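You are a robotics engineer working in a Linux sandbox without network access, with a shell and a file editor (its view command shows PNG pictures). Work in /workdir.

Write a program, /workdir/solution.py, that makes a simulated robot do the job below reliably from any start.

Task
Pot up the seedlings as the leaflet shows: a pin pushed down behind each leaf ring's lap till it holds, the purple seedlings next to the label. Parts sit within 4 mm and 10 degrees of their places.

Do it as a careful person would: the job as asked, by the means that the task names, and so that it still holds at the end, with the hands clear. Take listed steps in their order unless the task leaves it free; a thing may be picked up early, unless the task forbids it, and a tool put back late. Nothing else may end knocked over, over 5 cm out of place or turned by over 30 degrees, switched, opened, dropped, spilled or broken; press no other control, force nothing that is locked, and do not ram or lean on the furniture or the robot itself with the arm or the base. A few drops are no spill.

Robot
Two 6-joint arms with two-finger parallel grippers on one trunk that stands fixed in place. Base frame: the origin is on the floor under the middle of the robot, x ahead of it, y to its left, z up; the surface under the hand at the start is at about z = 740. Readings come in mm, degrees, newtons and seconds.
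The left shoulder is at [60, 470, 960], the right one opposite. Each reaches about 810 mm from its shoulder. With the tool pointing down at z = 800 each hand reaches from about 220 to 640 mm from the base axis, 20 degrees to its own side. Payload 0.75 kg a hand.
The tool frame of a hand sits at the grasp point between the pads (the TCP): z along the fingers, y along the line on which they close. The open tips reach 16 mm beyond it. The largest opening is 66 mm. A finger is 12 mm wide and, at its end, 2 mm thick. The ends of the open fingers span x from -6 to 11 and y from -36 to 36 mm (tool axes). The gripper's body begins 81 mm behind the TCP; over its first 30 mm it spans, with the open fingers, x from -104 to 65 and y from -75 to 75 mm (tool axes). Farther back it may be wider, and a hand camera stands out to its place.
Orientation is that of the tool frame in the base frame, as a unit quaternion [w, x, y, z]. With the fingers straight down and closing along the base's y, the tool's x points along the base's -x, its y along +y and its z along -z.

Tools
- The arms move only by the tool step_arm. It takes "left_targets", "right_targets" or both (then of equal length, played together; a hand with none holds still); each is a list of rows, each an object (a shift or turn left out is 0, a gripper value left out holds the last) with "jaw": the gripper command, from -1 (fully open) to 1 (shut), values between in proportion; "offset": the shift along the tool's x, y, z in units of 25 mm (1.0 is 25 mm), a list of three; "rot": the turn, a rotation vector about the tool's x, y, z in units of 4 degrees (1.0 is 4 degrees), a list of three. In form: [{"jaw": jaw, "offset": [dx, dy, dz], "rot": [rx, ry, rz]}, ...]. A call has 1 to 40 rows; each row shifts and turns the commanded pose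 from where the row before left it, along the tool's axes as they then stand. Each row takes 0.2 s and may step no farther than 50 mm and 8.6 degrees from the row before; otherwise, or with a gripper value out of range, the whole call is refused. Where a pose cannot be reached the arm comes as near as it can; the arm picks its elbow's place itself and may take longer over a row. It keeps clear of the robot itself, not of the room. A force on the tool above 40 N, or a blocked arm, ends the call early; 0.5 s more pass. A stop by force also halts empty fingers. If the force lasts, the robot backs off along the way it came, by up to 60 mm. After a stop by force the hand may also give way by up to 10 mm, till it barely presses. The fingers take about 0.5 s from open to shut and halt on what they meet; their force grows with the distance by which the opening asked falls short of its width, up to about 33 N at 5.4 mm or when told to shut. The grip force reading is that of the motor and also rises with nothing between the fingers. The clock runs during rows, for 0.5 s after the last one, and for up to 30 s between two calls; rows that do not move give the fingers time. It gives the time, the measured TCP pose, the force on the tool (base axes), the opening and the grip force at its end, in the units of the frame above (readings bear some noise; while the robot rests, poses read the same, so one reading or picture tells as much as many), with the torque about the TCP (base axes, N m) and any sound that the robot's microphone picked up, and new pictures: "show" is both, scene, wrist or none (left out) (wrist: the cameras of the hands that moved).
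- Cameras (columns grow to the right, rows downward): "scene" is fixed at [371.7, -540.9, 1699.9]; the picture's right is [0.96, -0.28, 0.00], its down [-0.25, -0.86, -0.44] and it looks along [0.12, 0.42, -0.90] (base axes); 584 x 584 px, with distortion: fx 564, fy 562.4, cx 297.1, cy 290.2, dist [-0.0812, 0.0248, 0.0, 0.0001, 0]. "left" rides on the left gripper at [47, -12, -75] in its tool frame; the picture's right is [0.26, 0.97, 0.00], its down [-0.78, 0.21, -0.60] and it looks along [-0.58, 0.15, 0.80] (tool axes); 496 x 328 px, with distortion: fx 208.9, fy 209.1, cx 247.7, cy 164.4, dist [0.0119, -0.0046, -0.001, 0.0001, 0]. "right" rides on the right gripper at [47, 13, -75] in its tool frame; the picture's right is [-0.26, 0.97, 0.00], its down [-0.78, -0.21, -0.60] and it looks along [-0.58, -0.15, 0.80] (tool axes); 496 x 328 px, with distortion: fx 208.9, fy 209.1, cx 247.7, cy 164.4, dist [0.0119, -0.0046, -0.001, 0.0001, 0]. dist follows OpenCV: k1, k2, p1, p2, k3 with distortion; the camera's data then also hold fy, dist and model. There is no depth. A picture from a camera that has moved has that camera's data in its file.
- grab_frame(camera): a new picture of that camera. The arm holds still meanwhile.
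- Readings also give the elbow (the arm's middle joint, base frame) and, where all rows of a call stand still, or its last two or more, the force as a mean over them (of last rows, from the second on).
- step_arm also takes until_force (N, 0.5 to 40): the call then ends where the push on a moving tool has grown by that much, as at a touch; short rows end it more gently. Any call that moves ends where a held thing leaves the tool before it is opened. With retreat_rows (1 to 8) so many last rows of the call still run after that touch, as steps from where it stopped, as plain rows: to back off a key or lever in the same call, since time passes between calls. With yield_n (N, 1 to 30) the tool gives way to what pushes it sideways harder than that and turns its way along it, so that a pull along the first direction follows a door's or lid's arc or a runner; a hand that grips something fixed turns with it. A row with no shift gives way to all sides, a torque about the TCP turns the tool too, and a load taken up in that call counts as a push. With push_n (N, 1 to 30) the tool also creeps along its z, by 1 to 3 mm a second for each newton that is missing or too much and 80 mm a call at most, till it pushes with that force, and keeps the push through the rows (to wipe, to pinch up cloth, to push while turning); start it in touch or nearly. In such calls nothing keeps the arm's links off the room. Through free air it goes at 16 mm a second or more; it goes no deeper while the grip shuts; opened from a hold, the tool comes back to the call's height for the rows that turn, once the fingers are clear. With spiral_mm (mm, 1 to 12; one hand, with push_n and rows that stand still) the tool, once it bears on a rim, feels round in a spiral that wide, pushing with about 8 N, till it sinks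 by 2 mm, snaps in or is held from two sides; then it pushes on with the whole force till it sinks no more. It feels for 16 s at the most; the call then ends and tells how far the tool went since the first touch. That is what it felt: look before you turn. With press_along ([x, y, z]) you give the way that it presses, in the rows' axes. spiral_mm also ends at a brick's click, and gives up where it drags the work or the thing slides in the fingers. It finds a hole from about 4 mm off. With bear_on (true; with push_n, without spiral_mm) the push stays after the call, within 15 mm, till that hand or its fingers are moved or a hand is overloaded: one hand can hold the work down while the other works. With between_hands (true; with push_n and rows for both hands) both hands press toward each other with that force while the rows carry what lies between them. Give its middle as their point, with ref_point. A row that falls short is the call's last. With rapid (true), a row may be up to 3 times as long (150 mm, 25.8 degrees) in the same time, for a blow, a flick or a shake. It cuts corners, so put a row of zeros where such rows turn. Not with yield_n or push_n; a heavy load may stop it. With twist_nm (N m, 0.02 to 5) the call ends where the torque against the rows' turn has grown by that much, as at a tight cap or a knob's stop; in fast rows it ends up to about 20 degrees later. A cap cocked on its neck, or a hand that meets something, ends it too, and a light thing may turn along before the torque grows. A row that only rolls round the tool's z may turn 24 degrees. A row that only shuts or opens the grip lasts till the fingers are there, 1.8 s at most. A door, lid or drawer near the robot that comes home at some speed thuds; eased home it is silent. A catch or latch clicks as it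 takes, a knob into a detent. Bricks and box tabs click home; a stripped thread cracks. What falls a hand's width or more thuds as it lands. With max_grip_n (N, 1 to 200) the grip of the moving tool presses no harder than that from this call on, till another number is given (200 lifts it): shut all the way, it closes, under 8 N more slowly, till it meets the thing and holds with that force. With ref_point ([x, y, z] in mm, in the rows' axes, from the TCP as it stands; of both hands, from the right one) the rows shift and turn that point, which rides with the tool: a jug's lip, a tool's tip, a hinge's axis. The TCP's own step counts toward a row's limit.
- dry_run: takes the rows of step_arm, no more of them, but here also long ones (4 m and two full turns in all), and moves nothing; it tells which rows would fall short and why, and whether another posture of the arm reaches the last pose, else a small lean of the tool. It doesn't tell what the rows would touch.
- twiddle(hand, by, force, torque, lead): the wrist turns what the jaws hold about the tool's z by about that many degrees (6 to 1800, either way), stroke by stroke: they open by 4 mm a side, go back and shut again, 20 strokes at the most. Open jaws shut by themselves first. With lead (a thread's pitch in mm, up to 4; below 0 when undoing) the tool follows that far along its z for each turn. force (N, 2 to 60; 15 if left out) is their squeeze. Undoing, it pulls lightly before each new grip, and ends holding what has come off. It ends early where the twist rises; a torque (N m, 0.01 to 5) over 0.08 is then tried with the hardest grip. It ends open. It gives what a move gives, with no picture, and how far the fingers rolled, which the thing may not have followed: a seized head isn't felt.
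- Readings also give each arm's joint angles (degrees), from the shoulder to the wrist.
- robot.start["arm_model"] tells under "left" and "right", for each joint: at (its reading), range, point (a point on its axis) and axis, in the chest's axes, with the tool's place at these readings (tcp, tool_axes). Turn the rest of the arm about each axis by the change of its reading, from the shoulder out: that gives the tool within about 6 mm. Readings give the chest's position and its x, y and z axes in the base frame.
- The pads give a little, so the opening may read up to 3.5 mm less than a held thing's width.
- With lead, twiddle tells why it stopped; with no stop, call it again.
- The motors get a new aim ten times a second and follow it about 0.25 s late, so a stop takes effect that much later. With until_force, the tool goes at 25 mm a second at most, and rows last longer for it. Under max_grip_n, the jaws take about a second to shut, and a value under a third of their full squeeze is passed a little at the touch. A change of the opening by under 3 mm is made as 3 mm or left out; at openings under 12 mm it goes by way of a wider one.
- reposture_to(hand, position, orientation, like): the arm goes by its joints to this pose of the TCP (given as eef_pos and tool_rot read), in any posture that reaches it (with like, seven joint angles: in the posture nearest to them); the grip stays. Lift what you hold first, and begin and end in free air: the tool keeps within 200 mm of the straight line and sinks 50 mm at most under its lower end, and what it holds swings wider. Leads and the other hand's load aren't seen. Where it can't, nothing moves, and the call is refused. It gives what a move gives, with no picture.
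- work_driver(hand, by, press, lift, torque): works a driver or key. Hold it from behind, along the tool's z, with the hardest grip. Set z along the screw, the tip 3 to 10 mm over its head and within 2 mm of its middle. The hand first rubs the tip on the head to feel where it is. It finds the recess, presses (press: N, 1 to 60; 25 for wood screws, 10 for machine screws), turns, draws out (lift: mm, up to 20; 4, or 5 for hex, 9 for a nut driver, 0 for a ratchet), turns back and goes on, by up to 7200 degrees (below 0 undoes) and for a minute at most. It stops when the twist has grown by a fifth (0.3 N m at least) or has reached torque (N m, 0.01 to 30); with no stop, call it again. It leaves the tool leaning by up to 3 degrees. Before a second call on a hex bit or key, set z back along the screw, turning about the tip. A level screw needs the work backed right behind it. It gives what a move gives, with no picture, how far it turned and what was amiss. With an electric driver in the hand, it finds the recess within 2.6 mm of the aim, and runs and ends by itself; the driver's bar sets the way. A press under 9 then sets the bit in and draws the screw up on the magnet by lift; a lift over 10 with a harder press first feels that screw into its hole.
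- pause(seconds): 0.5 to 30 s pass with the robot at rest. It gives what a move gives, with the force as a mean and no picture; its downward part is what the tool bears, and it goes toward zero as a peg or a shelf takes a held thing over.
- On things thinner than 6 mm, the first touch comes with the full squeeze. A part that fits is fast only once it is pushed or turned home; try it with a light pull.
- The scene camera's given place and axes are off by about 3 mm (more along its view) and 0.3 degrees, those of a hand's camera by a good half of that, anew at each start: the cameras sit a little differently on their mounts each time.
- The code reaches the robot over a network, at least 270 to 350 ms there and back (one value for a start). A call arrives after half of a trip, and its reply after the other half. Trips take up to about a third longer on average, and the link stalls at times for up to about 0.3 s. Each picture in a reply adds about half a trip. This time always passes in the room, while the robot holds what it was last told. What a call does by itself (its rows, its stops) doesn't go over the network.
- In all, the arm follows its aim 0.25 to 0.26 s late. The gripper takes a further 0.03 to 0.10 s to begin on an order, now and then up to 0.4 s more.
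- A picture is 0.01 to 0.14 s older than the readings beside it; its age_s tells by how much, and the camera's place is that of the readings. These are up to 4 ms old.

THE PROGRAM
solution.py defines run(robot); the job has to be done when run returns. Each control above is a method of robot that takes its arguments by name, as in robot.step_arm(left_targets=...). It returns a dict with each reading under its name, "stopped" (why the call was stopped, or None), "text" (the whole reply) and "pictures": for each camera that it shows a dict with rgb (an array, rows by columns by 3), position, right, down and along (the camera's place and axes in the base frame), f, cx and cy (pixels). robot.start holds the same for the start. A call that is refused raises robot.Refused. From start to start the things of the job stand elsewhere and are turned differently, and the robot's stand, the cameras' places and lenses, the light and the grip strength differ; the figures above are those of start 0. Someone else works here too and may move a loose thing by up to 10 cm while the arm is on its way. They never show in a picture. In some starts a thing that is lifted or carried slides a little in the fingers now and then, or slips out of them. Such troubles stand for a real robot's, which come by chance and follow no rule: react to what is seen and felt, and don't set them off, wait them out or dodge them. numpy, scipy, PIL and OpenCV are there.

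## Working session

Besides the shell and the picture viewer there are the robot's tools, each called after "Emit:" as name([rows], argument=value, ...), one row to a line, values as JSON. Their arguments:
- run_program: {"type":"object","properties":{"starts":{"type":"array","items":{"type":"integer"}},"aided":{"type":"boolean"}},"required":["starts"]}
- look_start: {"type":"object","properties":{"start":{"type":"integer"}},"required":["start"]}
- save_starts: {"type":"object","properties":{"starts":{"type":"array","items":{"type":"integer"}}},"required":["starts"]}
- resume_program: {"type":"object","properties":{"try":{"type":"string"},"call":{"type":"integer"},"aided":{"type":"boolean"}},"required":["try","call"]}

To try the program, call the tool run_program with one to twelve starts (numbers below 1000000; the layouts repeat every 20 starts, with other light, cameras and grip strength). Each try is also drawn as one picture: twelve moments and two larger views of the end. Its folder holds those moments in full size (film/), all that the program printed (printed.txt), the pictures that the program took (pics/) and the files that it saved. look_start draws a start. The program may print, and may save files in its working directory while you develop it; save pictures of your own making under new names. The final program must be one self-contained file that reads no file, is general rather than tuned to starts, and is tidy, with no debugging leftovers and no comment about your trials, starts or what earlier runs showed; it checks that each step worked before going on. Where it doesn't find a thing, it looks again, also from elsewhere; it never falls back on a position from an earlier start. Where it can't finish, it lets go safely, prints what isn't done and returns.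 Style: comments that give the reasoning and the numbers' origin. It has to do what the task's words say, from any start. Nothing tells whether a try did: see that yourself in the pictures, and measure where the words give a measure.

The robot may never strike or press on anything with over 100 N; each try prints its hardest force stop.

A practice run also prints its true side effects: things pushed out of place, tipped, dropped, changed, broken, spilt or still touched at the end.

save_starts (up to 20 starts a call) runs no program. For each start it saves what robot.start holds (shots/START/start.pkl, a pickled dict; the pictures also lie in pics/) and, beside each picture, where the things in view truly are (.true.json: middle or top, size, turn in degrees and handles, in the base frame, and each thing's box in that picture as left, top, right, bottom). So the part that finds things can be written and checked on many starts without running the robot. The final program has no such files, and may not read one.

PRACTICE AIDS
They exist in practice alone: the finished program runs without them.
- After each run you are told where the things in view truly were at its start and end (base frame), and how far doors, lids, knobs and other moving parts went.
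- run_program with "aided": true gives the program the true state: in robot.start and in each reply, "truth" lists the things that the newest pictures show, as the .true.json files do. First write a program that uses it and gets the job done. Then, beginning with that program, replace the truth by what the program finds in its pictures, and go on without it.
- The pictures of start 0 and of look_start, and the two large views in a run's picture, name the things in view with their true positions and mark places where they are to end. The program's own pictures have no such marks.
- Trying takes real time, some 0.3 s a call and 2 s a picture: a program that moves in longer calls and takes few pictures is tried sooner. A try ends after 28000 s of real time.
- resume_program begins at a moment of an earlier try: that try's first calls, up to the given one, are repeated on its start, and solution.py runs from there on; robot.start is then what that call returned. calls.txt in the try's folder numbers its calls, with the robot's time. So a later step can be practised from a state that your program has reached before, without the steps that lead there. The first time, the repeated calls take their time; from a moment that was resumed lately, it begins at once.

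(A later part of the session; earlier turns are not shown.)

```bash
cd /workdir && cat src/s8_job.py
```

```text
# ---------------------------------------------------------------------------
# The job
# ---------------------------------------------------------------------------
CLEAR = 870.0  # from this height of the TCP the empty fingers clear leaves, label and card
MOST_TWIST = 7.0  # the task's 10 degrees, less what a fit may err
WORK_YAW = -180.0  # the tray's label side toward the right arm, its front toward the left


def view_pose(arm, target, facing, lean, height):
    """A hand pose whose camera sees the target above the fingers, where nothing hides it."""
    axes = attitude(facing, lean)
    eye_height = height + (axes @ arm.mount)[2]
    eye = at(target - heading(facing) * (eye_height - target[2]) * np.tan(np.radians(lean + 16)), eye_height)
    return arm.within_reach(eye - axes @ arm.mount, axes), axes


def look_at(arm, target, twist=0.0, lean=5.0, height=900.0):
    """Take a picture of a place; `twist` turns the hand away from the arm's own direction."""
    target = np.asarray(target, float)
    clear = max(CLEAR, arm.held.CARRY if arm.held else 0)
    view = arm.travel(*view_pose(arm, target, arm.facing(target) + twist, lean, height), clear, look=True)
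    if arm.held:
        arm.held.carried(view.tool).hide(view)
    return view


def holds(arm, places, lean):
    """The ways to hold a part with that lean, in the hand's frame, that leave the arm room at all its places."""
    part = places[0]
    for facing in places[-1].FACINGS:
        axes = attitude(facing, lean).T
        held = part.put(part.IN_HAND - axes @ part.PIVOT, axes)
        if all(arm.slack(*place.raised(up).hand_pose(held)) > 0 for place in places for up in (0, 50)):
            yield held


def plan_grip(arm, *places):
    """The most upright of those holds, or None."""
    return next((held for lean in range(0, places[0].MOST_LEAN + 1, 2) for held in holds(arm, places, lean)), None)


def ring_seat(socket):
    """Where a ring belongs in the tray's frame: its lap faces the front."""
    return Ring(SOCKETS[socket] + (SEAT + Ring.HEIGHT) * UP, np.eye(3))


def seedling_seat(socket):
    return Seedling(SOCKETS[socket] + (SEAT + Seedling.HEIGHT) * UP, np.eye(3), "purple" if socket < 3 else "green", True)


def park(arm):
    arm.travel(arm.shoulder + [250, 0, 10], DOWN, 930)


class Job:
    def __init__(self, robot):
        self.left, self.right = Arm(robot, "left"), Arm(robot, "right")
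        self.tray = self.goal = self.mat = None  # the tray's pose, where it is best worked on, and the mat
        self.seated = {}  # what sits in the tray, by kind and socket, in the tray's frame
        self.loose = []  # parts that were seen elsewhere
        self.board = BOARD  # height of the rings' and pins' board as the left arm reads it
        self.board_pose, self.holder = None, 0  # that board, and the holder whose pin is next
        self.failures = collections.Counter()  # of each step
        self.inspected = False

    # -- getting one's bearings --

    def find_tray(self, arm, yaw=None):
        """Look for the tray from high up, from one place after another."""
        middle = np.array([470.0, 40.0, PLATE]) if self.tray is None else at(self.tray, PLATE)
        for dx, dy, twist in (0, 0, 0), (0, 0, 40), (-70, 70, -40), (-70, -70, 0), (60, 70, 20), (60, -70, -20):
            view = look_at(arm, middle + [dx, dy, 0], twist, 12, 970)
            fit = search_tray(view, yaw)
            if fit:
                return view, fit
        raise Trouble("the tray is not seen")

    def get_bearings(self, arm):
        """Calibrate an arm and its camera on the tray. Returns the pictures taken."""
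        side = np.sign(arm.shoulder[1])
        for _ in range(3):
            view, fit = self.find_tray(arm)
            tray = fit.values[:3]
            # Each joint's offset shows only if the views differ in that joint.
            views = [view] + [look_at(arm, at(tray, PLATE), side * twist, lean, height) for twist, lean, height in (
                (-55, 15, 900), (-20, 30, 880), (0, 0, 870), (35, 15, 870), (75, 25, 900), (60, 0, 930))]
            boards = [look_at(arm, at(tray + [-40, side * reach, 0], PLATE), twist, 0, 960)
                      for reach, twist in ((200, 0), (330, 0))]
            calibrate_mount(arm, views + boards)
            for _ in range(2):  # the second round starts from better guesses
                sightings = []
                for view in views:
                    view.correct()
                    fit = fit_tray(view, tray, rough=True) or search_tray(view)
                    if fit:
                        fit.values[2] = tray[2] + wrap(fit.values[2] - tray[2])
                        sightings.append((view, fit))
                        tray, misses = calibrate(arm, sightings)
            if len(sightings) >= 5 and np.sort(misses)[-2] < 6:
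                self.tray = tray
                for view in views + boards:
                    view.correct()
                return views + boards
        raise Trouble(f"the {arm.side} camera's pictures of the tray do not agree")

    def track_tray(self, view, *also):
        """Update the tray's pose from a picture, where parts may be in the way. Returns how far it has moved, or None."""
        view, parts = copy.copy(view), [*map(self.on_tray, (*self.seated.values(), *also)), *self.loose]
        for hides_rims in True, False:  # the rings hide the collars, but their rims serve as well
            unhidden, view.free = view.free, view.free.copy()
            for part in parts:
                if isinstance(part, Ring) != hides_rims:
                    part.hide(view)
        rims = [Curve(ring.point(Ring.RIM), view.light, "line", 5, unhidden)
                for ring in self.seated.values() if isinstance(ring, Ring)]
        fit = fit_tray(view, self.tray, marks=rims) or search_tray(view, self.tray[2])
        if not fit:
            return None
        before, self.tray = self.tray, fit.values[:3]
        return float(np.linalg.norm(corners(self.tray) - corners(before), axis=1).max())

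    def on_tray(self, body):
        """A body that is given in the tray's frame, in the base frame."""
        return body.carried(Body(at(self.tray, 0), about_z(self.tray[2])))

    def in_tray(self, body):
        return body.within(Body(at(self.tray, 0), about_z(self.tray[2])))

    def over_tray(self, points, margin=0):
        return (np.abs(self.in_tray(Body(points, np.eye(3))).place)[..., :2] < TRAY_HALF + margin).all(-1)

    def see_tray(self, arm):
        """Go and look at the whole tray. Returns how far it has moved."""
        moved = self.track_tray(look_at(arm, at(self.tray, PLATE), 0, 10, 930))
        if moved is None:
            self.tray, moved = self.find_tray(arm, self.tray[2])[1].values[:3], np.inf
        return moved

    # -- step 1: the tray --

    def work_place(self):
        """Where on the mat the left hand reaches all collars, and the right one the slot, most upright."""
        middles, outline = self.mat.places(90), corners((0, 0, WORK_YAW))
        edge = np.concatenate([np.linspace(a, b, 8) for a, b in zip(outline, np.roll(outline, 1, 0))])
        # Beside its near corner on the right, a seedling must have room to be passed from hand to hand.
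        passing = placed([90, TRAY_HALF[1] + 24, 0], (0, 0, WORK_YAW))
        middles = middles[(self.mat.room(middles[:, None] + edge).min(1) > 10) & (self.mat.room(middles + passing) > 36)]
        if not len(middles):
            raise Trouble("there is no room for the tray on the mat")
        sockets = middles[:, None] + placed(SOCKETS, (0, 0, WORK_YAW))
        left = self.left.lean_for(sockets, self.left.facing(middles.mean(0))).max(1)
        right = self.right.lean_for(middles + placed(SLOT, (0, 0, WORK_YAW)), WORK_YAW + 270)
        # Pins want an upright hand more than the label does.
        effort = np.maximum(left, (right - 12) / 2) + 0.01 * middles[:, 0]
        return np.r_[middles[effort.argmin(), :2], WORK_YAW]

    def handles(self):
        """The places between two empty collars, and the hand's facings there, in the tray's frame."""
        return [((SOCKETS[a] + SOCKETS[b]) / 2, bearing(SOCKETS[a] - SOCKETS[b]) + side)
                for a, b in ((1, 4), (4, 5), (1, 2), (3, 4), (0, 1), (2, 5)) for side in (90, -90)
                if ("ring", a) not in self.seated and ("ring", b) not in self.seated]

    def tray_within(self, leeway):
        """Whether the tray is near enough to its work place, or can't be dragged any more."""
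        return self.goal is not None and (not self.handles() or max(
            apart(self.goal, self.tray) / 16, abs(wrap(self.goal[2] - self.tray[2])) / 7) < leeway)

    def pull_tray(self):
        """Draw a tray that is too far off toward the mat's middle, the shut fingers hooked into its nearest collar."""
        arm, way = self.left, unit(at(self.mat.middle, 0) - at(self.tray, 0))
        empty = [place for socket, place in enumerate(placed(SOCKETS, self.tray)) if ("ring", socket) not in self.seated]
        collar = at(min(empty, key=lambda place: apart(place, arm.shoulder)), SEAT + 4)
        lean = arm.lean_for(collar, arm.facing(collar))
        if lean > 45:  # the gripper's body would come down on the tray
            raise Trouble("the tray is out of reach")
        axes = attitude(arm.facing(collar), lean)
        arm.travel(collar + 40 * UP - axes @ TIP, axes, CLEAR)
        try:
            arm.jaws(0)
            for shift in 0 * way, 80 * way, 70 * way, 70 * way + 40 * UP:  # it leaves the collar's wall before it rises
                arm.move(collar + shift - axes @ TIP, axes, 8, free=False)
        finally:
            arm.opening = OPEN

    def drag_tray(self, goals):
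        """Slide the tray through some poses, a finger hooked into each of two neighbouring collars.

        A single round collar would twist in the fingers.
        """
        arm = self.left

        def hand_path(between, facing, lean, rows_each):
            poses = [self.tray]
            for goal in goals:
                change = np.r_[(goal - poses[-1])[:2], wrap(goal[2] - poses[-1][2])]
                rows = rows_each * max(np.linalg.norm(change[:2]) / 10, abs(change[2]) / 3)
                poses += list(poses[-1] + np.outer(eased(rows), change))
            turned = [attitude(pose[2] + facing, lean) for pose in poses]
            return [(at(placed(between, pose), PLATE + 3) - axes @ TIP, axes) for pose, axes in zip(poses, turned)]

        plan = next(((*handle, lean) for lean in range(0, 40, 4) for handle in self.handles()
                     if all(arm.slack(*pose) > 1 for pose in hand_path(*handle, lean, 0.1))), None)
        if plan is None:
            self.pull_tray()
            return
        place, axes = hand_path(*plan, 0)[0]
        moved = self.track_tray(arm.travel(place + 55 * UP, axes, CLEAR, look=True))
        if moved is None or moved > 15:
            return
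        path = hand_path(*plan, 1)
        arm.move(*path[0], step=8)
        try:
            arm.jaws(0, 20, 8)
            if abs(arm.width - 31) < 4:  # the collars' bores are 30 mm apart
                arm.follow([arm.joints_for(*pose) for pose in path[1:]], free=False)
                self.tray = goals[-1]
        finally:
            arm.jaws(OPEN)

    def seat_tray(self, _):
        """Bring the tray within reach. It is turned where the mat has most room."""
        if self.mat:
            self.see_tray(self.left)
        else:
            views = self.get_bearings(self.right)
            park(self.right)
            self.mat = Mat(self.get_bearings(self.left) + views, self.tray)
        goal = self.goal = self.work_place()
        roomy = self.mat.places(min(self.mat.room_map.max() - 3, np.hypot(*TRAY_HALF) + 18))
        middle = roomy[np.linalg.norm(roomy[:, :2] - goal[:2], axis=1).argmin(), :2]
        for _ in range(8):
            if self.tray_within(1):
                return
            twist = abs(wrap(goal[2] - self.tray[2]))
            self.drag_tray([goal] if twist < 15 else [np.r_[middle, self.tray[2]], np.r_[middle, goal[2]]])
            self.see_tray(self.left)
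        raise Trouble("the tray does not follow the hand")
```

```bash
cd /workdir && cat src/s1_base.py src/s2_arm.py
```

```text
"""Pot up six seedlings as the leaflet shows.

The leaflet's steps are: the tray, a leaf ring in each of its six collars, a pin behind each
ring's lap, three purple seedlings in the row at the label's slot, three green ones in the
other row, and the label.

Rings and pins stand on a board to the left of the mat, seedlings and label on one to its
right. The tray is first slid to where the left hand can work upright over all its collars.
The right hand passes the seedlings on by way of the mat, and puts in the label.

The arms' readings are off by more than a pin allows. So both arms are calibrated on the
tray, and every part is measured with the hand's camera three times: before it is gripped,
in the fingers together with its seat, and after it is let go. A step that fails is begun
anew from what is then seen.
"""
import collections
import copy
import itertools
import re

import cv2
import numpy as np
from scipy import ndimage
from scipy.optimize import least_squares

# ---------------------------------------------------------------------------
# Small geometry helpers. Lengths are in mm and angles in degrees throughout.
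# ---------------------------------------------------------------------------
UP = np.array([0.0, 0.0, 1.0])
DOWN = np.diag([-1.0, 1.0, -1.0])  # fingers straight down, camera on the robot's side


class Trouble(Exception):
    """A step did not work out; the text says what was seen or felt."""


class Stuck(Trouble):
    """Trouble that another try would only make worse."""


def turn(vector):
    """Rotation matrix of a rotation vector."""
    return cv2.Rodrigues(np.radians(np.asarray(vector, float)))[0]


def turn_of(matrix):
    """Rotation vector of a rotation matrix."""
    return np.degrees(cv2.Rodrigues(np.ascontiguousarray(matrix))[0].ravel())


def about_z(angle):
    return turn([0, 0, angle])


def about_y(angle):
    return turn([0, angle, 0])


def wrap(angle, period=360.0):
    return (angle + period / 2) % period - period / 2


def unit(v):
    return v / (np.linalg.norm(v, axis=-1, keepdims=True) + 1e-12)


def bearing(v):
    return np.degrees(np.arctan2(v[1], v[0]))


def heading(angle):
    return about_z(angle)[:, 0]


def at(xy, z):
    return np.array([xy[0], xy[1], z], float)


def apart(a, b):
    """Distance as seen from above."""
    return float(np.hypot(a[0] - b[0], a[1] - b[1]))


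def tilt_of(axis):
    return float(np.degrees(np.arccos(np.clip(unit(axis)[2], -1, 1))))


def attitude(yaw, lean=0.0):
    """Tool axes with level jaws, facing `yaw`, the tips leaning that way by `lean`."""
    return about_z(yaw) @ about_y(-lean) @ DOWN


def placed(points, pose):
    """Points of a thing's own frame in the base frame; pose is (x, y, yaw)."""
    return np.asarray(points, float) @ about_z(pose[2]).T + at(pose, 0)


def line(a, b, count):
    """Points on a line, without its ends (corners blur in a picture)."""
    return np.linspace(np.asarray(a, float), np.asarray(b, float), count + 2)[1:-1]


def circle(centre, radius, count=48):
    a = np.linspace(0, 2 * np.pi, count, endpoint=False)
    return np.asarray(centre, float) + radius * np.c_[np.cos(a), np.sin(a), 0 * a]


def arc(centre, radius, middle, half, count):
    a = np.radians(middle + np.linspace(-half, half, count))
    return np.asarray(centre, float) + radius * np.c_[np.cos(a), np.sin(a), 0 * a]


class Body:
    """Where a thing is: the origin and axes of its own frame, in the base frame."""

    def __init__(self, place, axes):
        self.place, self.axes = np.asarray(place, float), axes

    def put(self, place, axes):
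        """The same thing somewhere else."""
        other = copy.copy(self)
        other.place, other.axes = np.asarray(place, float), axes
        return other

    def point(self, points):
        return self.place + np.asarray(points, float) @ self.axes.T

    def local(self, points):
        return (np.asarray(points, float) - self.place) @ self.axes

    def moved(self, values):
        """Shifted by three values and turned about its origin by three more."""
        return self.put(self.place + values[:3], turn([values[3], values[4], 0]) @ about_z(values[5]) @ self.axes)

    def raised(self, by):
        return self.put(self.place + by * UP, self.axes)

    def upright(self, twist=0.0):
        return self.put(self.place, about_z(self.yaw + twist))

    def within(self, frame):
        """The same body in the frame of another one."""
        return self.put(frame.local(self.place), frame.axes.T @ self.axes)

    def carried(self, frame):
        """A body that is given in the frame of another one, in the base frame."""
        return self.put(frame.point(self.place), frame.axes @ self.axes)

    def hand_pose(self, held):
        """Where the hand is when the thing that it holds as `held` is here."""
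        axes = self.axes @ held.axes.T
        return self.place - axes @ held.place, axes

    @property
    def yaw(self):
        return bearing(self.axes[:, 0])

    @property
    def tilt(self):
        return tilt_of(self.axes[:, 2])


# ---------------------------------------------------------------------------
# The arms
# ---------------------------------------------------------------------------
OPEN = 66.0  # largest opening
SHUT = 0.5  # a smaller reading means empty fingers; on a pin it is 1.2
TIP = np.array([4.0, 0.0, 15.0])  # middle of the fingers' ends in the tool frame
TIP_CORNERS = np.array([[-6.0, 0.0, 16.0], [11.0, 0.0, 16.0]])  # as the robot's description gives them

# Friction holds each joint (base, shoulder, elbow, forearm, wrist, roll) anywhere in a band
# about its command, and the arm's weight shifts that band. These are the leads of the command
# that keep a joint going backward and forward, as small test steps show them with the hand
# 500 mm out. They are refined from the readings while the arm works.
LEADS = np.array([[-0.27, -1.90, -1.00, -0.15, -0.17, -0.35], [0.23, -0.29, -0.20, 0.15, 0.07, 0.15]])
SMALLEST_STEP = np.array([0.04, 0.04, 0.08, 0.04, 0.03, 0.1])  # under 0.5 mm at the tool
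STIFFNESS = 2400.0  # of shoulder and elbow, in N mm per degree, as measured against the tray
EASY_REACH = 580.0  # of the wrist from the shoulder, with the elbow still bent by 30 degrees


def eased(rows):
    """Shares of a way for each row, slower at both ends."""
    t = np.linspace(0, 1, int(1.2 * rows) + 2)[1:]
    return t - np.sin(2 * np.pi * t) / (4 * np.pi)


class Arm:
    """One arm: kinematics, moves that make up for the joints' friction, pictures.

    Poses given to and returned by its methods are true ones: the motors' readings
    corrected by `error` (an offset for each joint and a shift), which `calibrate`
    finds from pictures of the tray.
    """

    def __init__(self, robot, side):
        self.robot, self.side = robot, side
        model = robot.start["arm_model"][side]
        points = np.array(model["point"])
        self.shoulder = points[1] + robot.start["chest position"]
        self.upper = np.linalg.norm(points[3] - points[1])
        self.fore = np.linalg.norm(points[5] - points[3])
        self.hand = np.linalg.norm(model["tcp"] - points[5])
        self.error = np.zeros(9)
        self.leads, self.doubt = LEADS.copy(), np.full(6, 0.1)
        self.opening, self.snapped, self.astray = OPEN, False, True
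        self.held = self.source = None  # the part in the hand: in the tool frame, and where it came from
        self.grip = None  # the tool's pose when it took that part
        self.lost_at = None  # where a part may have been left behind
        self.read(robot.start)
        self.command = self.joints.copy()
        picture, (place, axes) = robot.start["pictures"][side], self.forward(self.joints)
        self.mount_axes = axes.T @ camera_axes(picture)
        self.mount = axes.T @ (picture["position"] - place)

    # -- kinematics: a base turn, two links and a wrist whose three axes meet --

    def forward(self, q):
        a, b = np.radians([q[1], q[1] + q[2]])
        out = self.upper * np.sin(a) + self.fore * np.sin(b)
        high = self.upper * np.cos(a) + self.fore * np.cos(b)
        axes = about_z(q[0]) @ about_y(q[1] + q[2]) @ about_z(q[3]) @ about_y(q[4]) @ about_z(q[5])
        return self.shoulder + out * heading(q[0]) + high * UP + self.hand * axes[:, 2], axes

    def inverse(self, place, axes):
        wrist = place - self.hand * axes[:, 2] - self.shoulder
        cosine = (wrist @ wrist - self.upper ** 2 - self.fore ** 2) / (2 * self.upper * self.fore)
        bend = np.arccos(np.clip(cosine, -1, 1))
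        lift = np.arctan2(np.hypot(*wrist[:2]), wrist[2]) - np.arctan2(
            self.fore * np.sin(bend), self.upper + self.fore * np.cos(bend))
        m = (about_z(bearing(wrist)) @ about_y(np.degrees(lift + bend))).T @ axes
        return np.r_[bearing(wrist), np.degrees([
            lift, bend, np.arctan2(m[1, 2], m[0, 2]), np.arccos(np.clip(m[2, 2], -1, 1)),
            np.arctan2(m[2, 1], -m[2, 0])])]

    def slack(self, place, axes):
        """Degrees left before the arm is too stretched, folded or twisted to work well.

        The shoulder ends at 81 degrees from upright and the roll at 175; a straight
        elbow or wrist is singular.
        """
        q = self.joints_for(place, axes)
        return min(77 - q[1], (q[2] - 34) / 2, 150 - q[2], (q[4] - 18) / 2, 118 - q[4],
                   (75 - abs(q[3])) / 2, (165 - abs(q[5])) / 2)

    # -- readings --

    def read(self, reply):
        self.reply = reply
        w, *v = unit(np.array(reply[self.side + "_tool_rot"]))
        axes = turn(unit(np.array(v)) * 2 * np.degrees(np.arctan2(np.linalg.norm(v), w)))
        self.joints = self.inverse(np.array(reply[self.side + "_eef_pos"]), axes)
        self.width = reply[self.side + "_width"]
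        self.snapped |= "snap" in reply["text"]

    def pose_at(self, joints, error=None):
        error = self.error if error is None else error
        place, axes = self.forward(joints + error[:6])
        return place + error[6:], axes

    def joints_for(self, place, axes):
        return self.inverse(place - self.error[6:], axes) - self.error[:6]

    @property
    def place(self):
        return self.pose_at(self.joints)[0]

    @property
    def axes(self):
        return self.pose_at(self.joints)[1]

    @property
    def tool(self):
        return Body(*self.pose_at(self.joints))

    def point(self, in_tool):
        return self.tool.point(in_tool)

    # -- moving --

    def rows_for(self, commands):
        """Rows of step_arm for joint commands, and for each row the number of commands before it."""
        rows, done, (place, axes) = [], [], self.forward(self.command)
        jaw = float(np.clip(1 - 2 * self.opening / OPEN, -1, 1))
        for index, q in enumerate(commands):
            next_place, next_axes = self.forward(q)
            shift, spin = next_place - place, turn_of(axes.T @ next_axes)
            parts = int(max(np.linalg.norm(shift) / 48, np.linalg.norm(spin) / 8.3)) + 1
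            for _ in range(parts):
                rows.append({"jaw": jaw, "offset": (axes.T @ shift / parts / 25).round(6).tolist(),
                             "rot": (spin / parts / 4).round(6).tolist()})
                done.append(index)
                axes = axes @ turn(spin / parts)
            place, axes = next_place, next_axes
        return rows, done

    def send(self, commands, look=False, **options):
        """Play joint commands. Returns the picture at their end, if asked for."""
        while len(commands):
            rows, done = self.rows_for(commands)
            count = len(commands) if len(rows) <= 40 else done[40]
            shown = {"show": "wrist"} if look and count == len(commands) else {}
            targets = [row for row, index in zip(rows, done) if index < count]
            self.read(self.robot.step_arm(**{self.side + "_targets": targets}, **shown, **options))
            self.command, stopped = np.array(commands[count - 1], float), self.reply["stopped"]
            if stopped or "out of reach" in self.reply["text"]:
                # The rest of the rows was dropped, and the arm is now told to stay where it is.
                self.command = self.joints + np.minimum(self.lead(self.joints, 1), 0)  # it has sagged since
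                self.doubt, self.astray = self.doubt + 0.1, True
                if "left the tool" not in (stopped or ""):
                    raise Trouble(f"the {self.side} arm stopped: {stopped or 'out of reach'}")
                # A light grip on something soft sets this stop off, too. So the place is noted,
                # the move goes on, and the next picture tells whether the thing is gone.
                self.lost_at = self.place
                row = re.search(r"row (\d+)", stopped)
                count = min(done[int(row.group(1)) - 1] if row else count, len(commands) - 1)
            commands = commands[count:]
        return View(self) if look else None

    def lead(self, q, way):
        """How far the command must lie ahead of joints that go one way (-1, 1) or are to rest (0)."""
        place, axes = self.forward(q)
        load = apart(place - 0.7 * self.hand * axes[:, 2], self.shoulder) / 500  # on the shoulder
        return (self.leads.mean(0) + way * (self.leads[1] - self.leads[0]) / 2) * [1, load, 1, 1, 1, 1]

    def follow(self, path, look=False, free=True):
        """Lead the joints along a path, and leave them in the middle of their bands, where they don't creep.

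        Unless the hand may bear on something (`free` false), the lag that is left at the
        end teaches where the bands lie.
        """
        commands, start, last, way = [], self.joints, self.joints, np.zeros(6)
        for q in path:
            moves = np.abs(q - last) > SMALLEST_STEP
            way, last = np.where(moves, np.sign(q - last), way), np.where(moves, q, last)
            commands.append(last + self.lead(last, way))
        view = self.send(commands + commands[-1:] * 2 + [last + self.lead(last, 0)], look)
        if free:
            # A Kalman filter on each band's place; a single move ends about 0.15 degrees off by chance.
            self.doubt += 0.001 + 0.0002 * np.abs(last - start).max()
            short = np.clip(last - self.joints, -1, 1)
            gain = self.doubt / (self.doubt + 0.15 ** 2) * ((way != 0) | (np.abs(short) > 0.2))
            self.doubt *= 1 - gain
            usual = LEADS[1] - LEADS[0]
            width = np.clip(self.leads[1] - self.leads[0] + 0.1 * way * np.clip(short, -0.2, 0.2), 0.6 * usual, 2 * usual)
            self.leads = self.leads.mean(0) + gain * short + np.outer([-0.5, 0.5], width)
        return view

    def reposture(self, place, axes):
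        """Go to a pose in free air by the robot's own planner, after which the command is known exactly."""
        q = self.joints_for(place, axes)
        q = q + self.lead(q, 0)
        place, axes = self.forward(q)
        half_turn = np.radians(turn_of(axes)) / 2
        angle = np.linalg.norm(half_turn)
        try:
            self.read(self.robot.reposture_to(
                hand=self.side, position=place.tolist(), orientation=[np.cos(angle), *(np.sin(angle) * unit(half_turn))]))
            self.command, self.leads = q, self.leads - self.leads.mean(0) + LEADS.mean(0)
        except self.robot.Refused:
            pass  # nothing has moved, and `follow` learns the lag in time
        self.doubt, self.astray = self.doubt + 0.02, False

    def straight(self, start, end, step):
        """Joint angles along a straight line between two poses, at about `step` mm a row."""
        spin = turn_of(end[1] @ start[1].T)
        rows = max(np.linalg.norm(end[0] - start[0]) / step, np.linalg.norm(spin) / min(5.0, step / 2))
        return [self.joints_for(start[0] + s * (end[0] - start[0]), turn(s * spin) @ start[1]) for s in eased(rows)]

    def move(self, place, axes=None, step=15.0, look=False, free=True):
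        end = place, self.axes if axes is None else axes
        return self.follow(self.straight((self.place, self.axes), end, step), look, free)

    def within_reach(self, place, axes):
        """The place, drawn toward the shoulder as far as the arm needs it."""
        back = unit(at(self.shoulder - place, 0))
        return next((place + d * back for d in range(0, 300, 4) if self.joints_for(place + d * back, axes)[2] > 20), place)

    def travel(self, place, axes, height, look=False):
        """Up to `height`, across and down again.

        Across it goes joint by joint, which never winds the wrist past its stop and bows
        upward, not downward.
        """
        stops = [(self.place, self.axes)]
        for p, a in stops[0], (place, axes):
            stops.append((self.within_reach(at(p, max(height, p[2])), a), a))
        if self.astray and height:  # after a stop the command is known only roughly
            self.move(*stops[1])
            self.reposture(*stops[1])
            stops[0] = stops[1]
        first, last = (self.joints_for(*stop) for stop in stops[1:])
        rows = max(np.linalg.norm(stops[2][0] - stops[1][0]) / 30, np.abs(last - first).max() / 6)
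        return self.follow(self.straight(*stops[:2], 20) + [first + s * (last - first) for s in eased(rows)]
                           + self.straight(stops[2], (place, axes), 15), look)

    def lean_for(self, points, facing):
        """The least lean with which the tool reaches points near the table, facing that way."""
        offset = (np.asarray(points) - self.shoulder)[..., :2]
        along = offset @ heading(facing)[:2]
        room = along ** 2 - (offset ** 2).sum(-1) + EASY_REACH ** 2
        needed = np.where(room > 0, along - np.sqrt(np.abs(room)), np.inf)
        return np.degrees(np.arcsin(np.clip(needed / self.hand, 0, 1)))

    def facing(self, point):
        return bearing(point - self.shoulder)

    def jacobian(self, in_tool):
        """Shift of a point of the tool per degree of each joint."""
        def where(q):
            place, axes = self.pose_at(q)
            return place + axes @ in_tool
        return np.array([(where(self.joints + d) - where(self.joints)) / 0.01 for d in np.eye(6) * 0.01]).T

    def nudge(self, shift, in_tool, look=False, free=True):
        """Shift a point of the tool by a millimetre or two.

        The big joints stick and slip in steps of 1 to 2 mm, the wrist's in steps of a
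        third of that. So the wrist does all sideways work and the shoulder the height.
        """
        used, rows = ([1, 3, 4], 3) if shift[2] else ([3, 4], 2)
        change = np.zeros(6)
        change[used] = np.linalg.solve(self.jacobian(in_tool)[:rows, used], shift[:rows])
        return self.follow([self.joints + change], look, free)

    def trim(self, in_tool, target, within=0.7, height=2.0, tries=6):
        """Take out what friction has left of a move, going by the readings."""
        for _ in range(tries):
            miss = target - self.point(in_tool)
            miss[2] *= abs(miss[2]) > height
            if np.linalg.norm(miss) < within or self.astray:
                break
            if np.linalg.norm(miss) < 6:
                self.nudge(miss, in_tool)
            else:
                self.move(self.place + miss, step=3.0)

    def bring(self, in_tool, target, axes, within=0.7, step=10.0):
        """Bring a point of the tool to a target."""
        self.move(target - axes @ in_tool, axes, step)
        self.trim(in_tool, target, within)

    def ease(self, in_tool, mouth, depth):
        """Let a point of the tool sink into a hole in the smallest steps that friction allows, lined up before each.

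        1.2 N are a step of 2 or 3 mm in free air. It ends early where 3 N more don't move the
        point, or half of that at the hole's mouth, where it may stand on an edge.
        """
        target, load, enough = mouth - depth * UP, 1.2, 1.2
        for _ in range(25):
            above = self.point(in_tool)[2] - mouth[2]
            if above < -depth or load > enough + (1.5 if -2 < above < 3.5 else 3):
                break
            arc = self.jacobian(in_tool)[:, 1]  # the shoulder's arc leads inward, so each step starts farther out
            aim = target + 1.3 * arc / arc[2]
            self.trim(in_tool, aim, 0.7, np.inf, 3)
            height = self.point(in_tool)[2]
            self.bear(in_tool, aim, load)
            load, enough = (load, load) if self.point(in_tool)[2] < height - 0.8 else (load + 0.65, enough)

    def press(self, in_tool, target, most):
        """Push a point of the tool down to a target, or until a snap is heard or it bears `most` newtons.

        Sending the tool deeper would not do: under load the shoulder lags behind and the wrist
        doesn't, which swings the tips out by half the lag. So the load is put on shoulder and
        elbow in small steps, and the wrist keeps the point over the target.
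        """
        load, self.snapped = 0.0, False
        for _ in range(50):
            if self.snapped or load > most or self.point(in_tool)[2] < target[2]:
                break
            arc = self.jacobian(in_tool)[:, 1]
            self.bear(in_tool, target + arc / arc[2], 1.5 + 1.2 * load)
            load = max((self.command - self.joints - self.lead(self.joints, 1))[1] / self.give(in_tool)[1], 0)
        for rest in np.arange(load - 6, 0, -6):
            self.bear(in_tool, target, rest)

    def give(self, in_tool):
        """Degrees by which shoulder and elbow yield to each newton from below."""
        return -np.degrees(self.jacobian(in_tool)[2]) * [0, 1, 1, 0, 0, 0] / STIFFNESS

    def bear(self, in_tool, target, load):
        """Hold a point of the tool over a target, and bear down on it with a load."""
        miss, change = (target - self.point(in_tool))[:2], np.zeros(6)
        if np.linalg.norm(miss) > 0.7:
            change[3:5] = np.linalg.solve(self.jacobian(in_tool)[:2, 3:5], miss)
        way = np.r_[0, 1, 0, np.clip(change[3:5] / 0.1, -1, 1), 0]
        command = self.joints + change + self.lead(self.joints, way) + load * self.give(in_tool)
        self.send([(self.command + command) / 2, command])

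    def jaws(self, opening, force=200, rows=4):
        self.opening = opening
        self.send([self.command] * rows, max_grip_n=force)

    def look(self):
        return self.send([self.command], look=True)
```

```bash
cd /workdir && cat dev/e29.py dev/e20.py dev/mk.sh; grep -n "FINGER_ROOT" -A3 src/s3_view.py | head -40
```

```text
def run(robot):
    j=restore(robot);a=j.left
    try:
      part=j.find(a,ring_seat(0));a.opening=16;first=True
      for side,z,facing in itertools.product((-1,1),(9,5),range(75,112,5)):
        for _ in range(1+first):
            part=part.upright();ax=attitude(facing,0).T;held=part.put([4,18.25*side,z],ax)
            part=part.locate(a.travel(*part.raised(45).hand_pose(held),CLEAR if first else 0,look=True)) or part;first=False
        part=part.upright()
        place,axes=part.hand_pose(held);a.bring(held.place,part.place,axes,0.7);t0=tru(a,'ring',part.place)
        a.jaws(0,10,5);v=a.look();log('grip',v.n,side,z,facing,a.width,a.reply['left_grip_force'],'est %.0f'%part.yaw,t0,tru(a,'ring',part.place),part.within(a.tool).place)
        a.jaws(16,rows=3)
    finally: dump(robot)
UNTIL=None
KEY={'ring':'ring','pin':'pin','seedling':'seedl','label':'label'}
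def _sh(self,a,r):
    arm=a[0];r=arm.source;return (arm.held.NAME,'at',B(r),'true',tru(arm,KEY[r.NAME],r.place),'lean %.0f'%tilt_of(-arm.axes[:,2]),'w',arm.width)
trace(Job,'take',_sh)
trace(Job,'carry',lambda s,a,r:(a[0].held.place.round(1),turn_of(a[0].held.axes.T@a[0].axes.T@a[1].axes).round(1),'sh %.2f'%a[0].held.match.share if hasattr(a[0].held,'match') else '','w',a[0].width))
trace(Job,'track_tray',lambda s,a,r:(None if r is None else round(r,1),s.tray.round(1)))
trace(Job,'check',lambda s,a,r:(a[1].NAME,a[2],B(s.seated[a[1].NAME,a[2]]),'true',tru(a[0],KEY[a[1].NAME],s.on_tray(a[1]).place),'tray',[(t['centre'],t['yaw']) for t in things(a[0].reply,'tray')]))
trace(Job,'relay_place',lambda s,a,r:B(r))
trace(Job,'find',lambda s,a,r:(r.NAME,r.colour,B(r),len(s.loose)))
trace(Arm,"press",lambda s,a,r:(s.snapped,(s.point(a[0])-a[1]).round(1)))
trace(Arm,"ease",lambda s,a,r:(s.point(a[0])-a[1]).round(1))
trace(Job,'see_board')
_fs=fit_slot
def fit_slot(v,t):
    r=_fs(v,t);log('slot',t,None if r is None else r-t);return r
trace(Job,'see_ring',lambda s,a,r:r and (B(r),r.sure,'tip in ring',r.local(a[0].arm.point(a[0].arm.held.foot)).round(1)))
_be=Arm.bear
def _bear(self,in_tool,target,load):
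    _be(self,in_tool,target,load);log('  bear z %.1f load %.1f'%(self.point(in_tool)[2],load),(self.point(in_tool)-target).round(1),'lag %.1f'%((self.command-self.joints-self.lead(self.joints,1))[1]/self.give(in_tool)[1]),'F',self.force[2],'w',self.width)
Arm.bear=_bear
logtrims()
for _n in ('tray',*KEY):
    def _mk(name,f):
        def wrapper(self,k):
            log('##',name,k,'t=%.0f'%max(self.left.reply['time'],self.right.reply['time']))
            try: f(self,k)
            except Trouble as e: log('FAILED',name,k,e);raise
            if not any(n==name for n,_ in self.undone()):
                checkpoint(self,name,self.left.robot)
                if name==UNTIL: raise Done()
        return wrapper
    setattr(Job,'seat_'+_n,_mk(_n,getattr(Job,'seat_'+_n)))
class Done(Exception): pass
_run=run
def run(robot):
    try:
        if robot.start['time']<1: return _run(robot)
        j=restore(robot);j.goal=j.goal if j.goal is not None else j.tray.copy()
        j.work()
        for a in j.left,j.right: j.leave(a)
    except Done: pass
    except Trouble as e: log('TROUBLE',e)
    finally: dump(robot)
_lo=Ring.locate
def _loc(self,view,gripped=False):
    r=_lo(self,view,gripped)
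    if gripped and self.foot[2]<COLLAR: log('INCOLLAR',r and (round(r.tilt,1),(view.tool.axes.T@r.axes[:,2]).round(2),(view.tool.axes.T@(r.foot-self.foot)).round(1)),tru(view.arm,'ring',self.place))
    return r
Ring.locate=_loc
#!/bin/sh
cd /workdir; cat src/s*.py > solution.py; [ -n "$1" ] && cat dev/dbg.py dev/$1.py >> solution.py; python3 -m py_compile solution.py && echo built
8:FINGER_ROOT = np.array([[22.0, 80.0, -40.0], [-22.0, 34.0, -55.0], [22.0, 33.0, -45.0], [-22.0, 90.0, -55.0]])
9-
10-
11-def camera_axes(picture):
--
43:            finger = (np.r_[FINGER, FINGER_ROOT] - [0, (OPEN - self.width) / 2, 0]) * [1, sign, 1]
44-            self.hide(self.tool.point(finger), 4)
45-        self.fingers = self.free == 0
46-
```

```bash
cd /workdir && sed -n 1,32p src/s7_plant.py; grep -n "squashed" src/*.py; sed -n 1,9p src/s3_view.py; grep -n "^SEAT\|^COLLAR\|^PLATE\|COLLAR.*=" src/s4_tray.py; grep -l "turn_ring_back" dev/*.py
```

```text
def leaf_outline(centre, half_axes, slopes):
    flat = circle((0, 0, 0), 1, 20)[:, :2] * half_axes
    return centre + np.c_[flat, flat @ slopes]


class Seedling(Part):
    """Its frame lies on top of its plug, the big leaves along y and the small one toward x."""

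    NAME, HEIGHT, RADII, PERIOD = "seedling", 40.0, (13.7, 16.35), 360  # the plug tapers toward its foot
    IN_HAND = np.array([3.5, 0.0, 7.5])  # the tips reach 9 mm down the plug
    FACINGS = (90, -90, 75, 105, -75, -105, 60, 120, -60, -120)  # the fingers pass between the big leaves
    OPENING, GRIP, CARRY = 48.0, (0.0, 6), 892.0  # the soft plug gives by 4 mm at that
    LOOK, HOVERS = 62.0, (62.0, 42.0)
    LEAVES = (leaf_outline((0, 14.8, 33.7), (8.3, 9), (0, 0.28)), leaf_outline((0, -15, 34.3), (8, 9), (0, -0.34)),
              leaf_outline((5.6, 1.8, 35.2), (3.4, 4.7), (1.5, 0.3)))

    def __init__(self, place, axes, colour, potted=False):
        super().__init__(place, axes)
        self.colour, self.potted = colour, potted
        if potted:  # a ring covers all but 6 mm of the plug, for the camera and for the fingers
            self.IN_HAND = self.IN_HAND + 4 * UP
            # From the tray's front, the camera also sees the ring's lap.
            self.FACINGS = [facing for facing in self.FACINGS if facing > 0]

    def hulls(self):
        plug = np.r_[circle((0, 0, -self.HEIGHT), self.RADII[0], 16), circle((0, 0, 0), self.RADII[1], 16)]
        return [self.point(plug), self.point(np.concatenate([*self.LEAVES, [[0, 0, 0]]]))]

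    def plug_outline(self, eye):
        """The plug's outline as seen from a place, in its own frame, counterclockwise."""
        (low, high), foot, eye = self.RADII, np.array([0, 0, -self.HEIGHT]), self.local(eye)
        near = bearing(eye)
src/s5_ring.py:48:    def squashed(self, points, view, share):
src/s5_ring.py:69:    OPENING, GRIP, CARRY = 58.0, (34.8, 4), 842.0  # that is about 1.5 N; squashed by 6 mm, the leaf stays bent
src/s5_ring.py:97:            return self.moved(values).squashed(points, view, values[6] / (2 * self.RADIUS))
src/s7_plant.py:52:            shaped = [self.moved(values).squashed(points, view, values[6] / 30) for points in (*self.LEAVES[:2], *plug)]
src/s9_steps.py:139:        if isinstance(part, Ring):  # freed all at once, the squashed leaf would jump aside
# ---------------------------------------------------------------------------
# Pictures, and fitting known outlines to them
# ---------------------------------------------------------------------------
# Outline of the finger on the tool's +y side when fully open, in the tool frame: a point
# on its back, the two corners of its end and a point on its inner edge.
FINGER = np.array([[12.1, 44.25, -5.0], [8.9, 33.1, 14.5], [-0.65, 32.5, 13.1], [-10.6, 35.3, -15.0]])
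# Its root, generously, for masking it out of pictures.
FINGER_ROOT = np.array([[22.0, 80.0, -40.0], [-22.0, 34.0, -55.0], [22.0, 33.0, -45.0], [-22.0, 90.0, -55.0]])

7:PLATE = TABLE + 12  # top of the tray's plate, whose edge is 8 mm thick
8:COLLAR = PLATE + 10
9:SEAT = PLATE + 2  # what stands in a collar rests at this height
```

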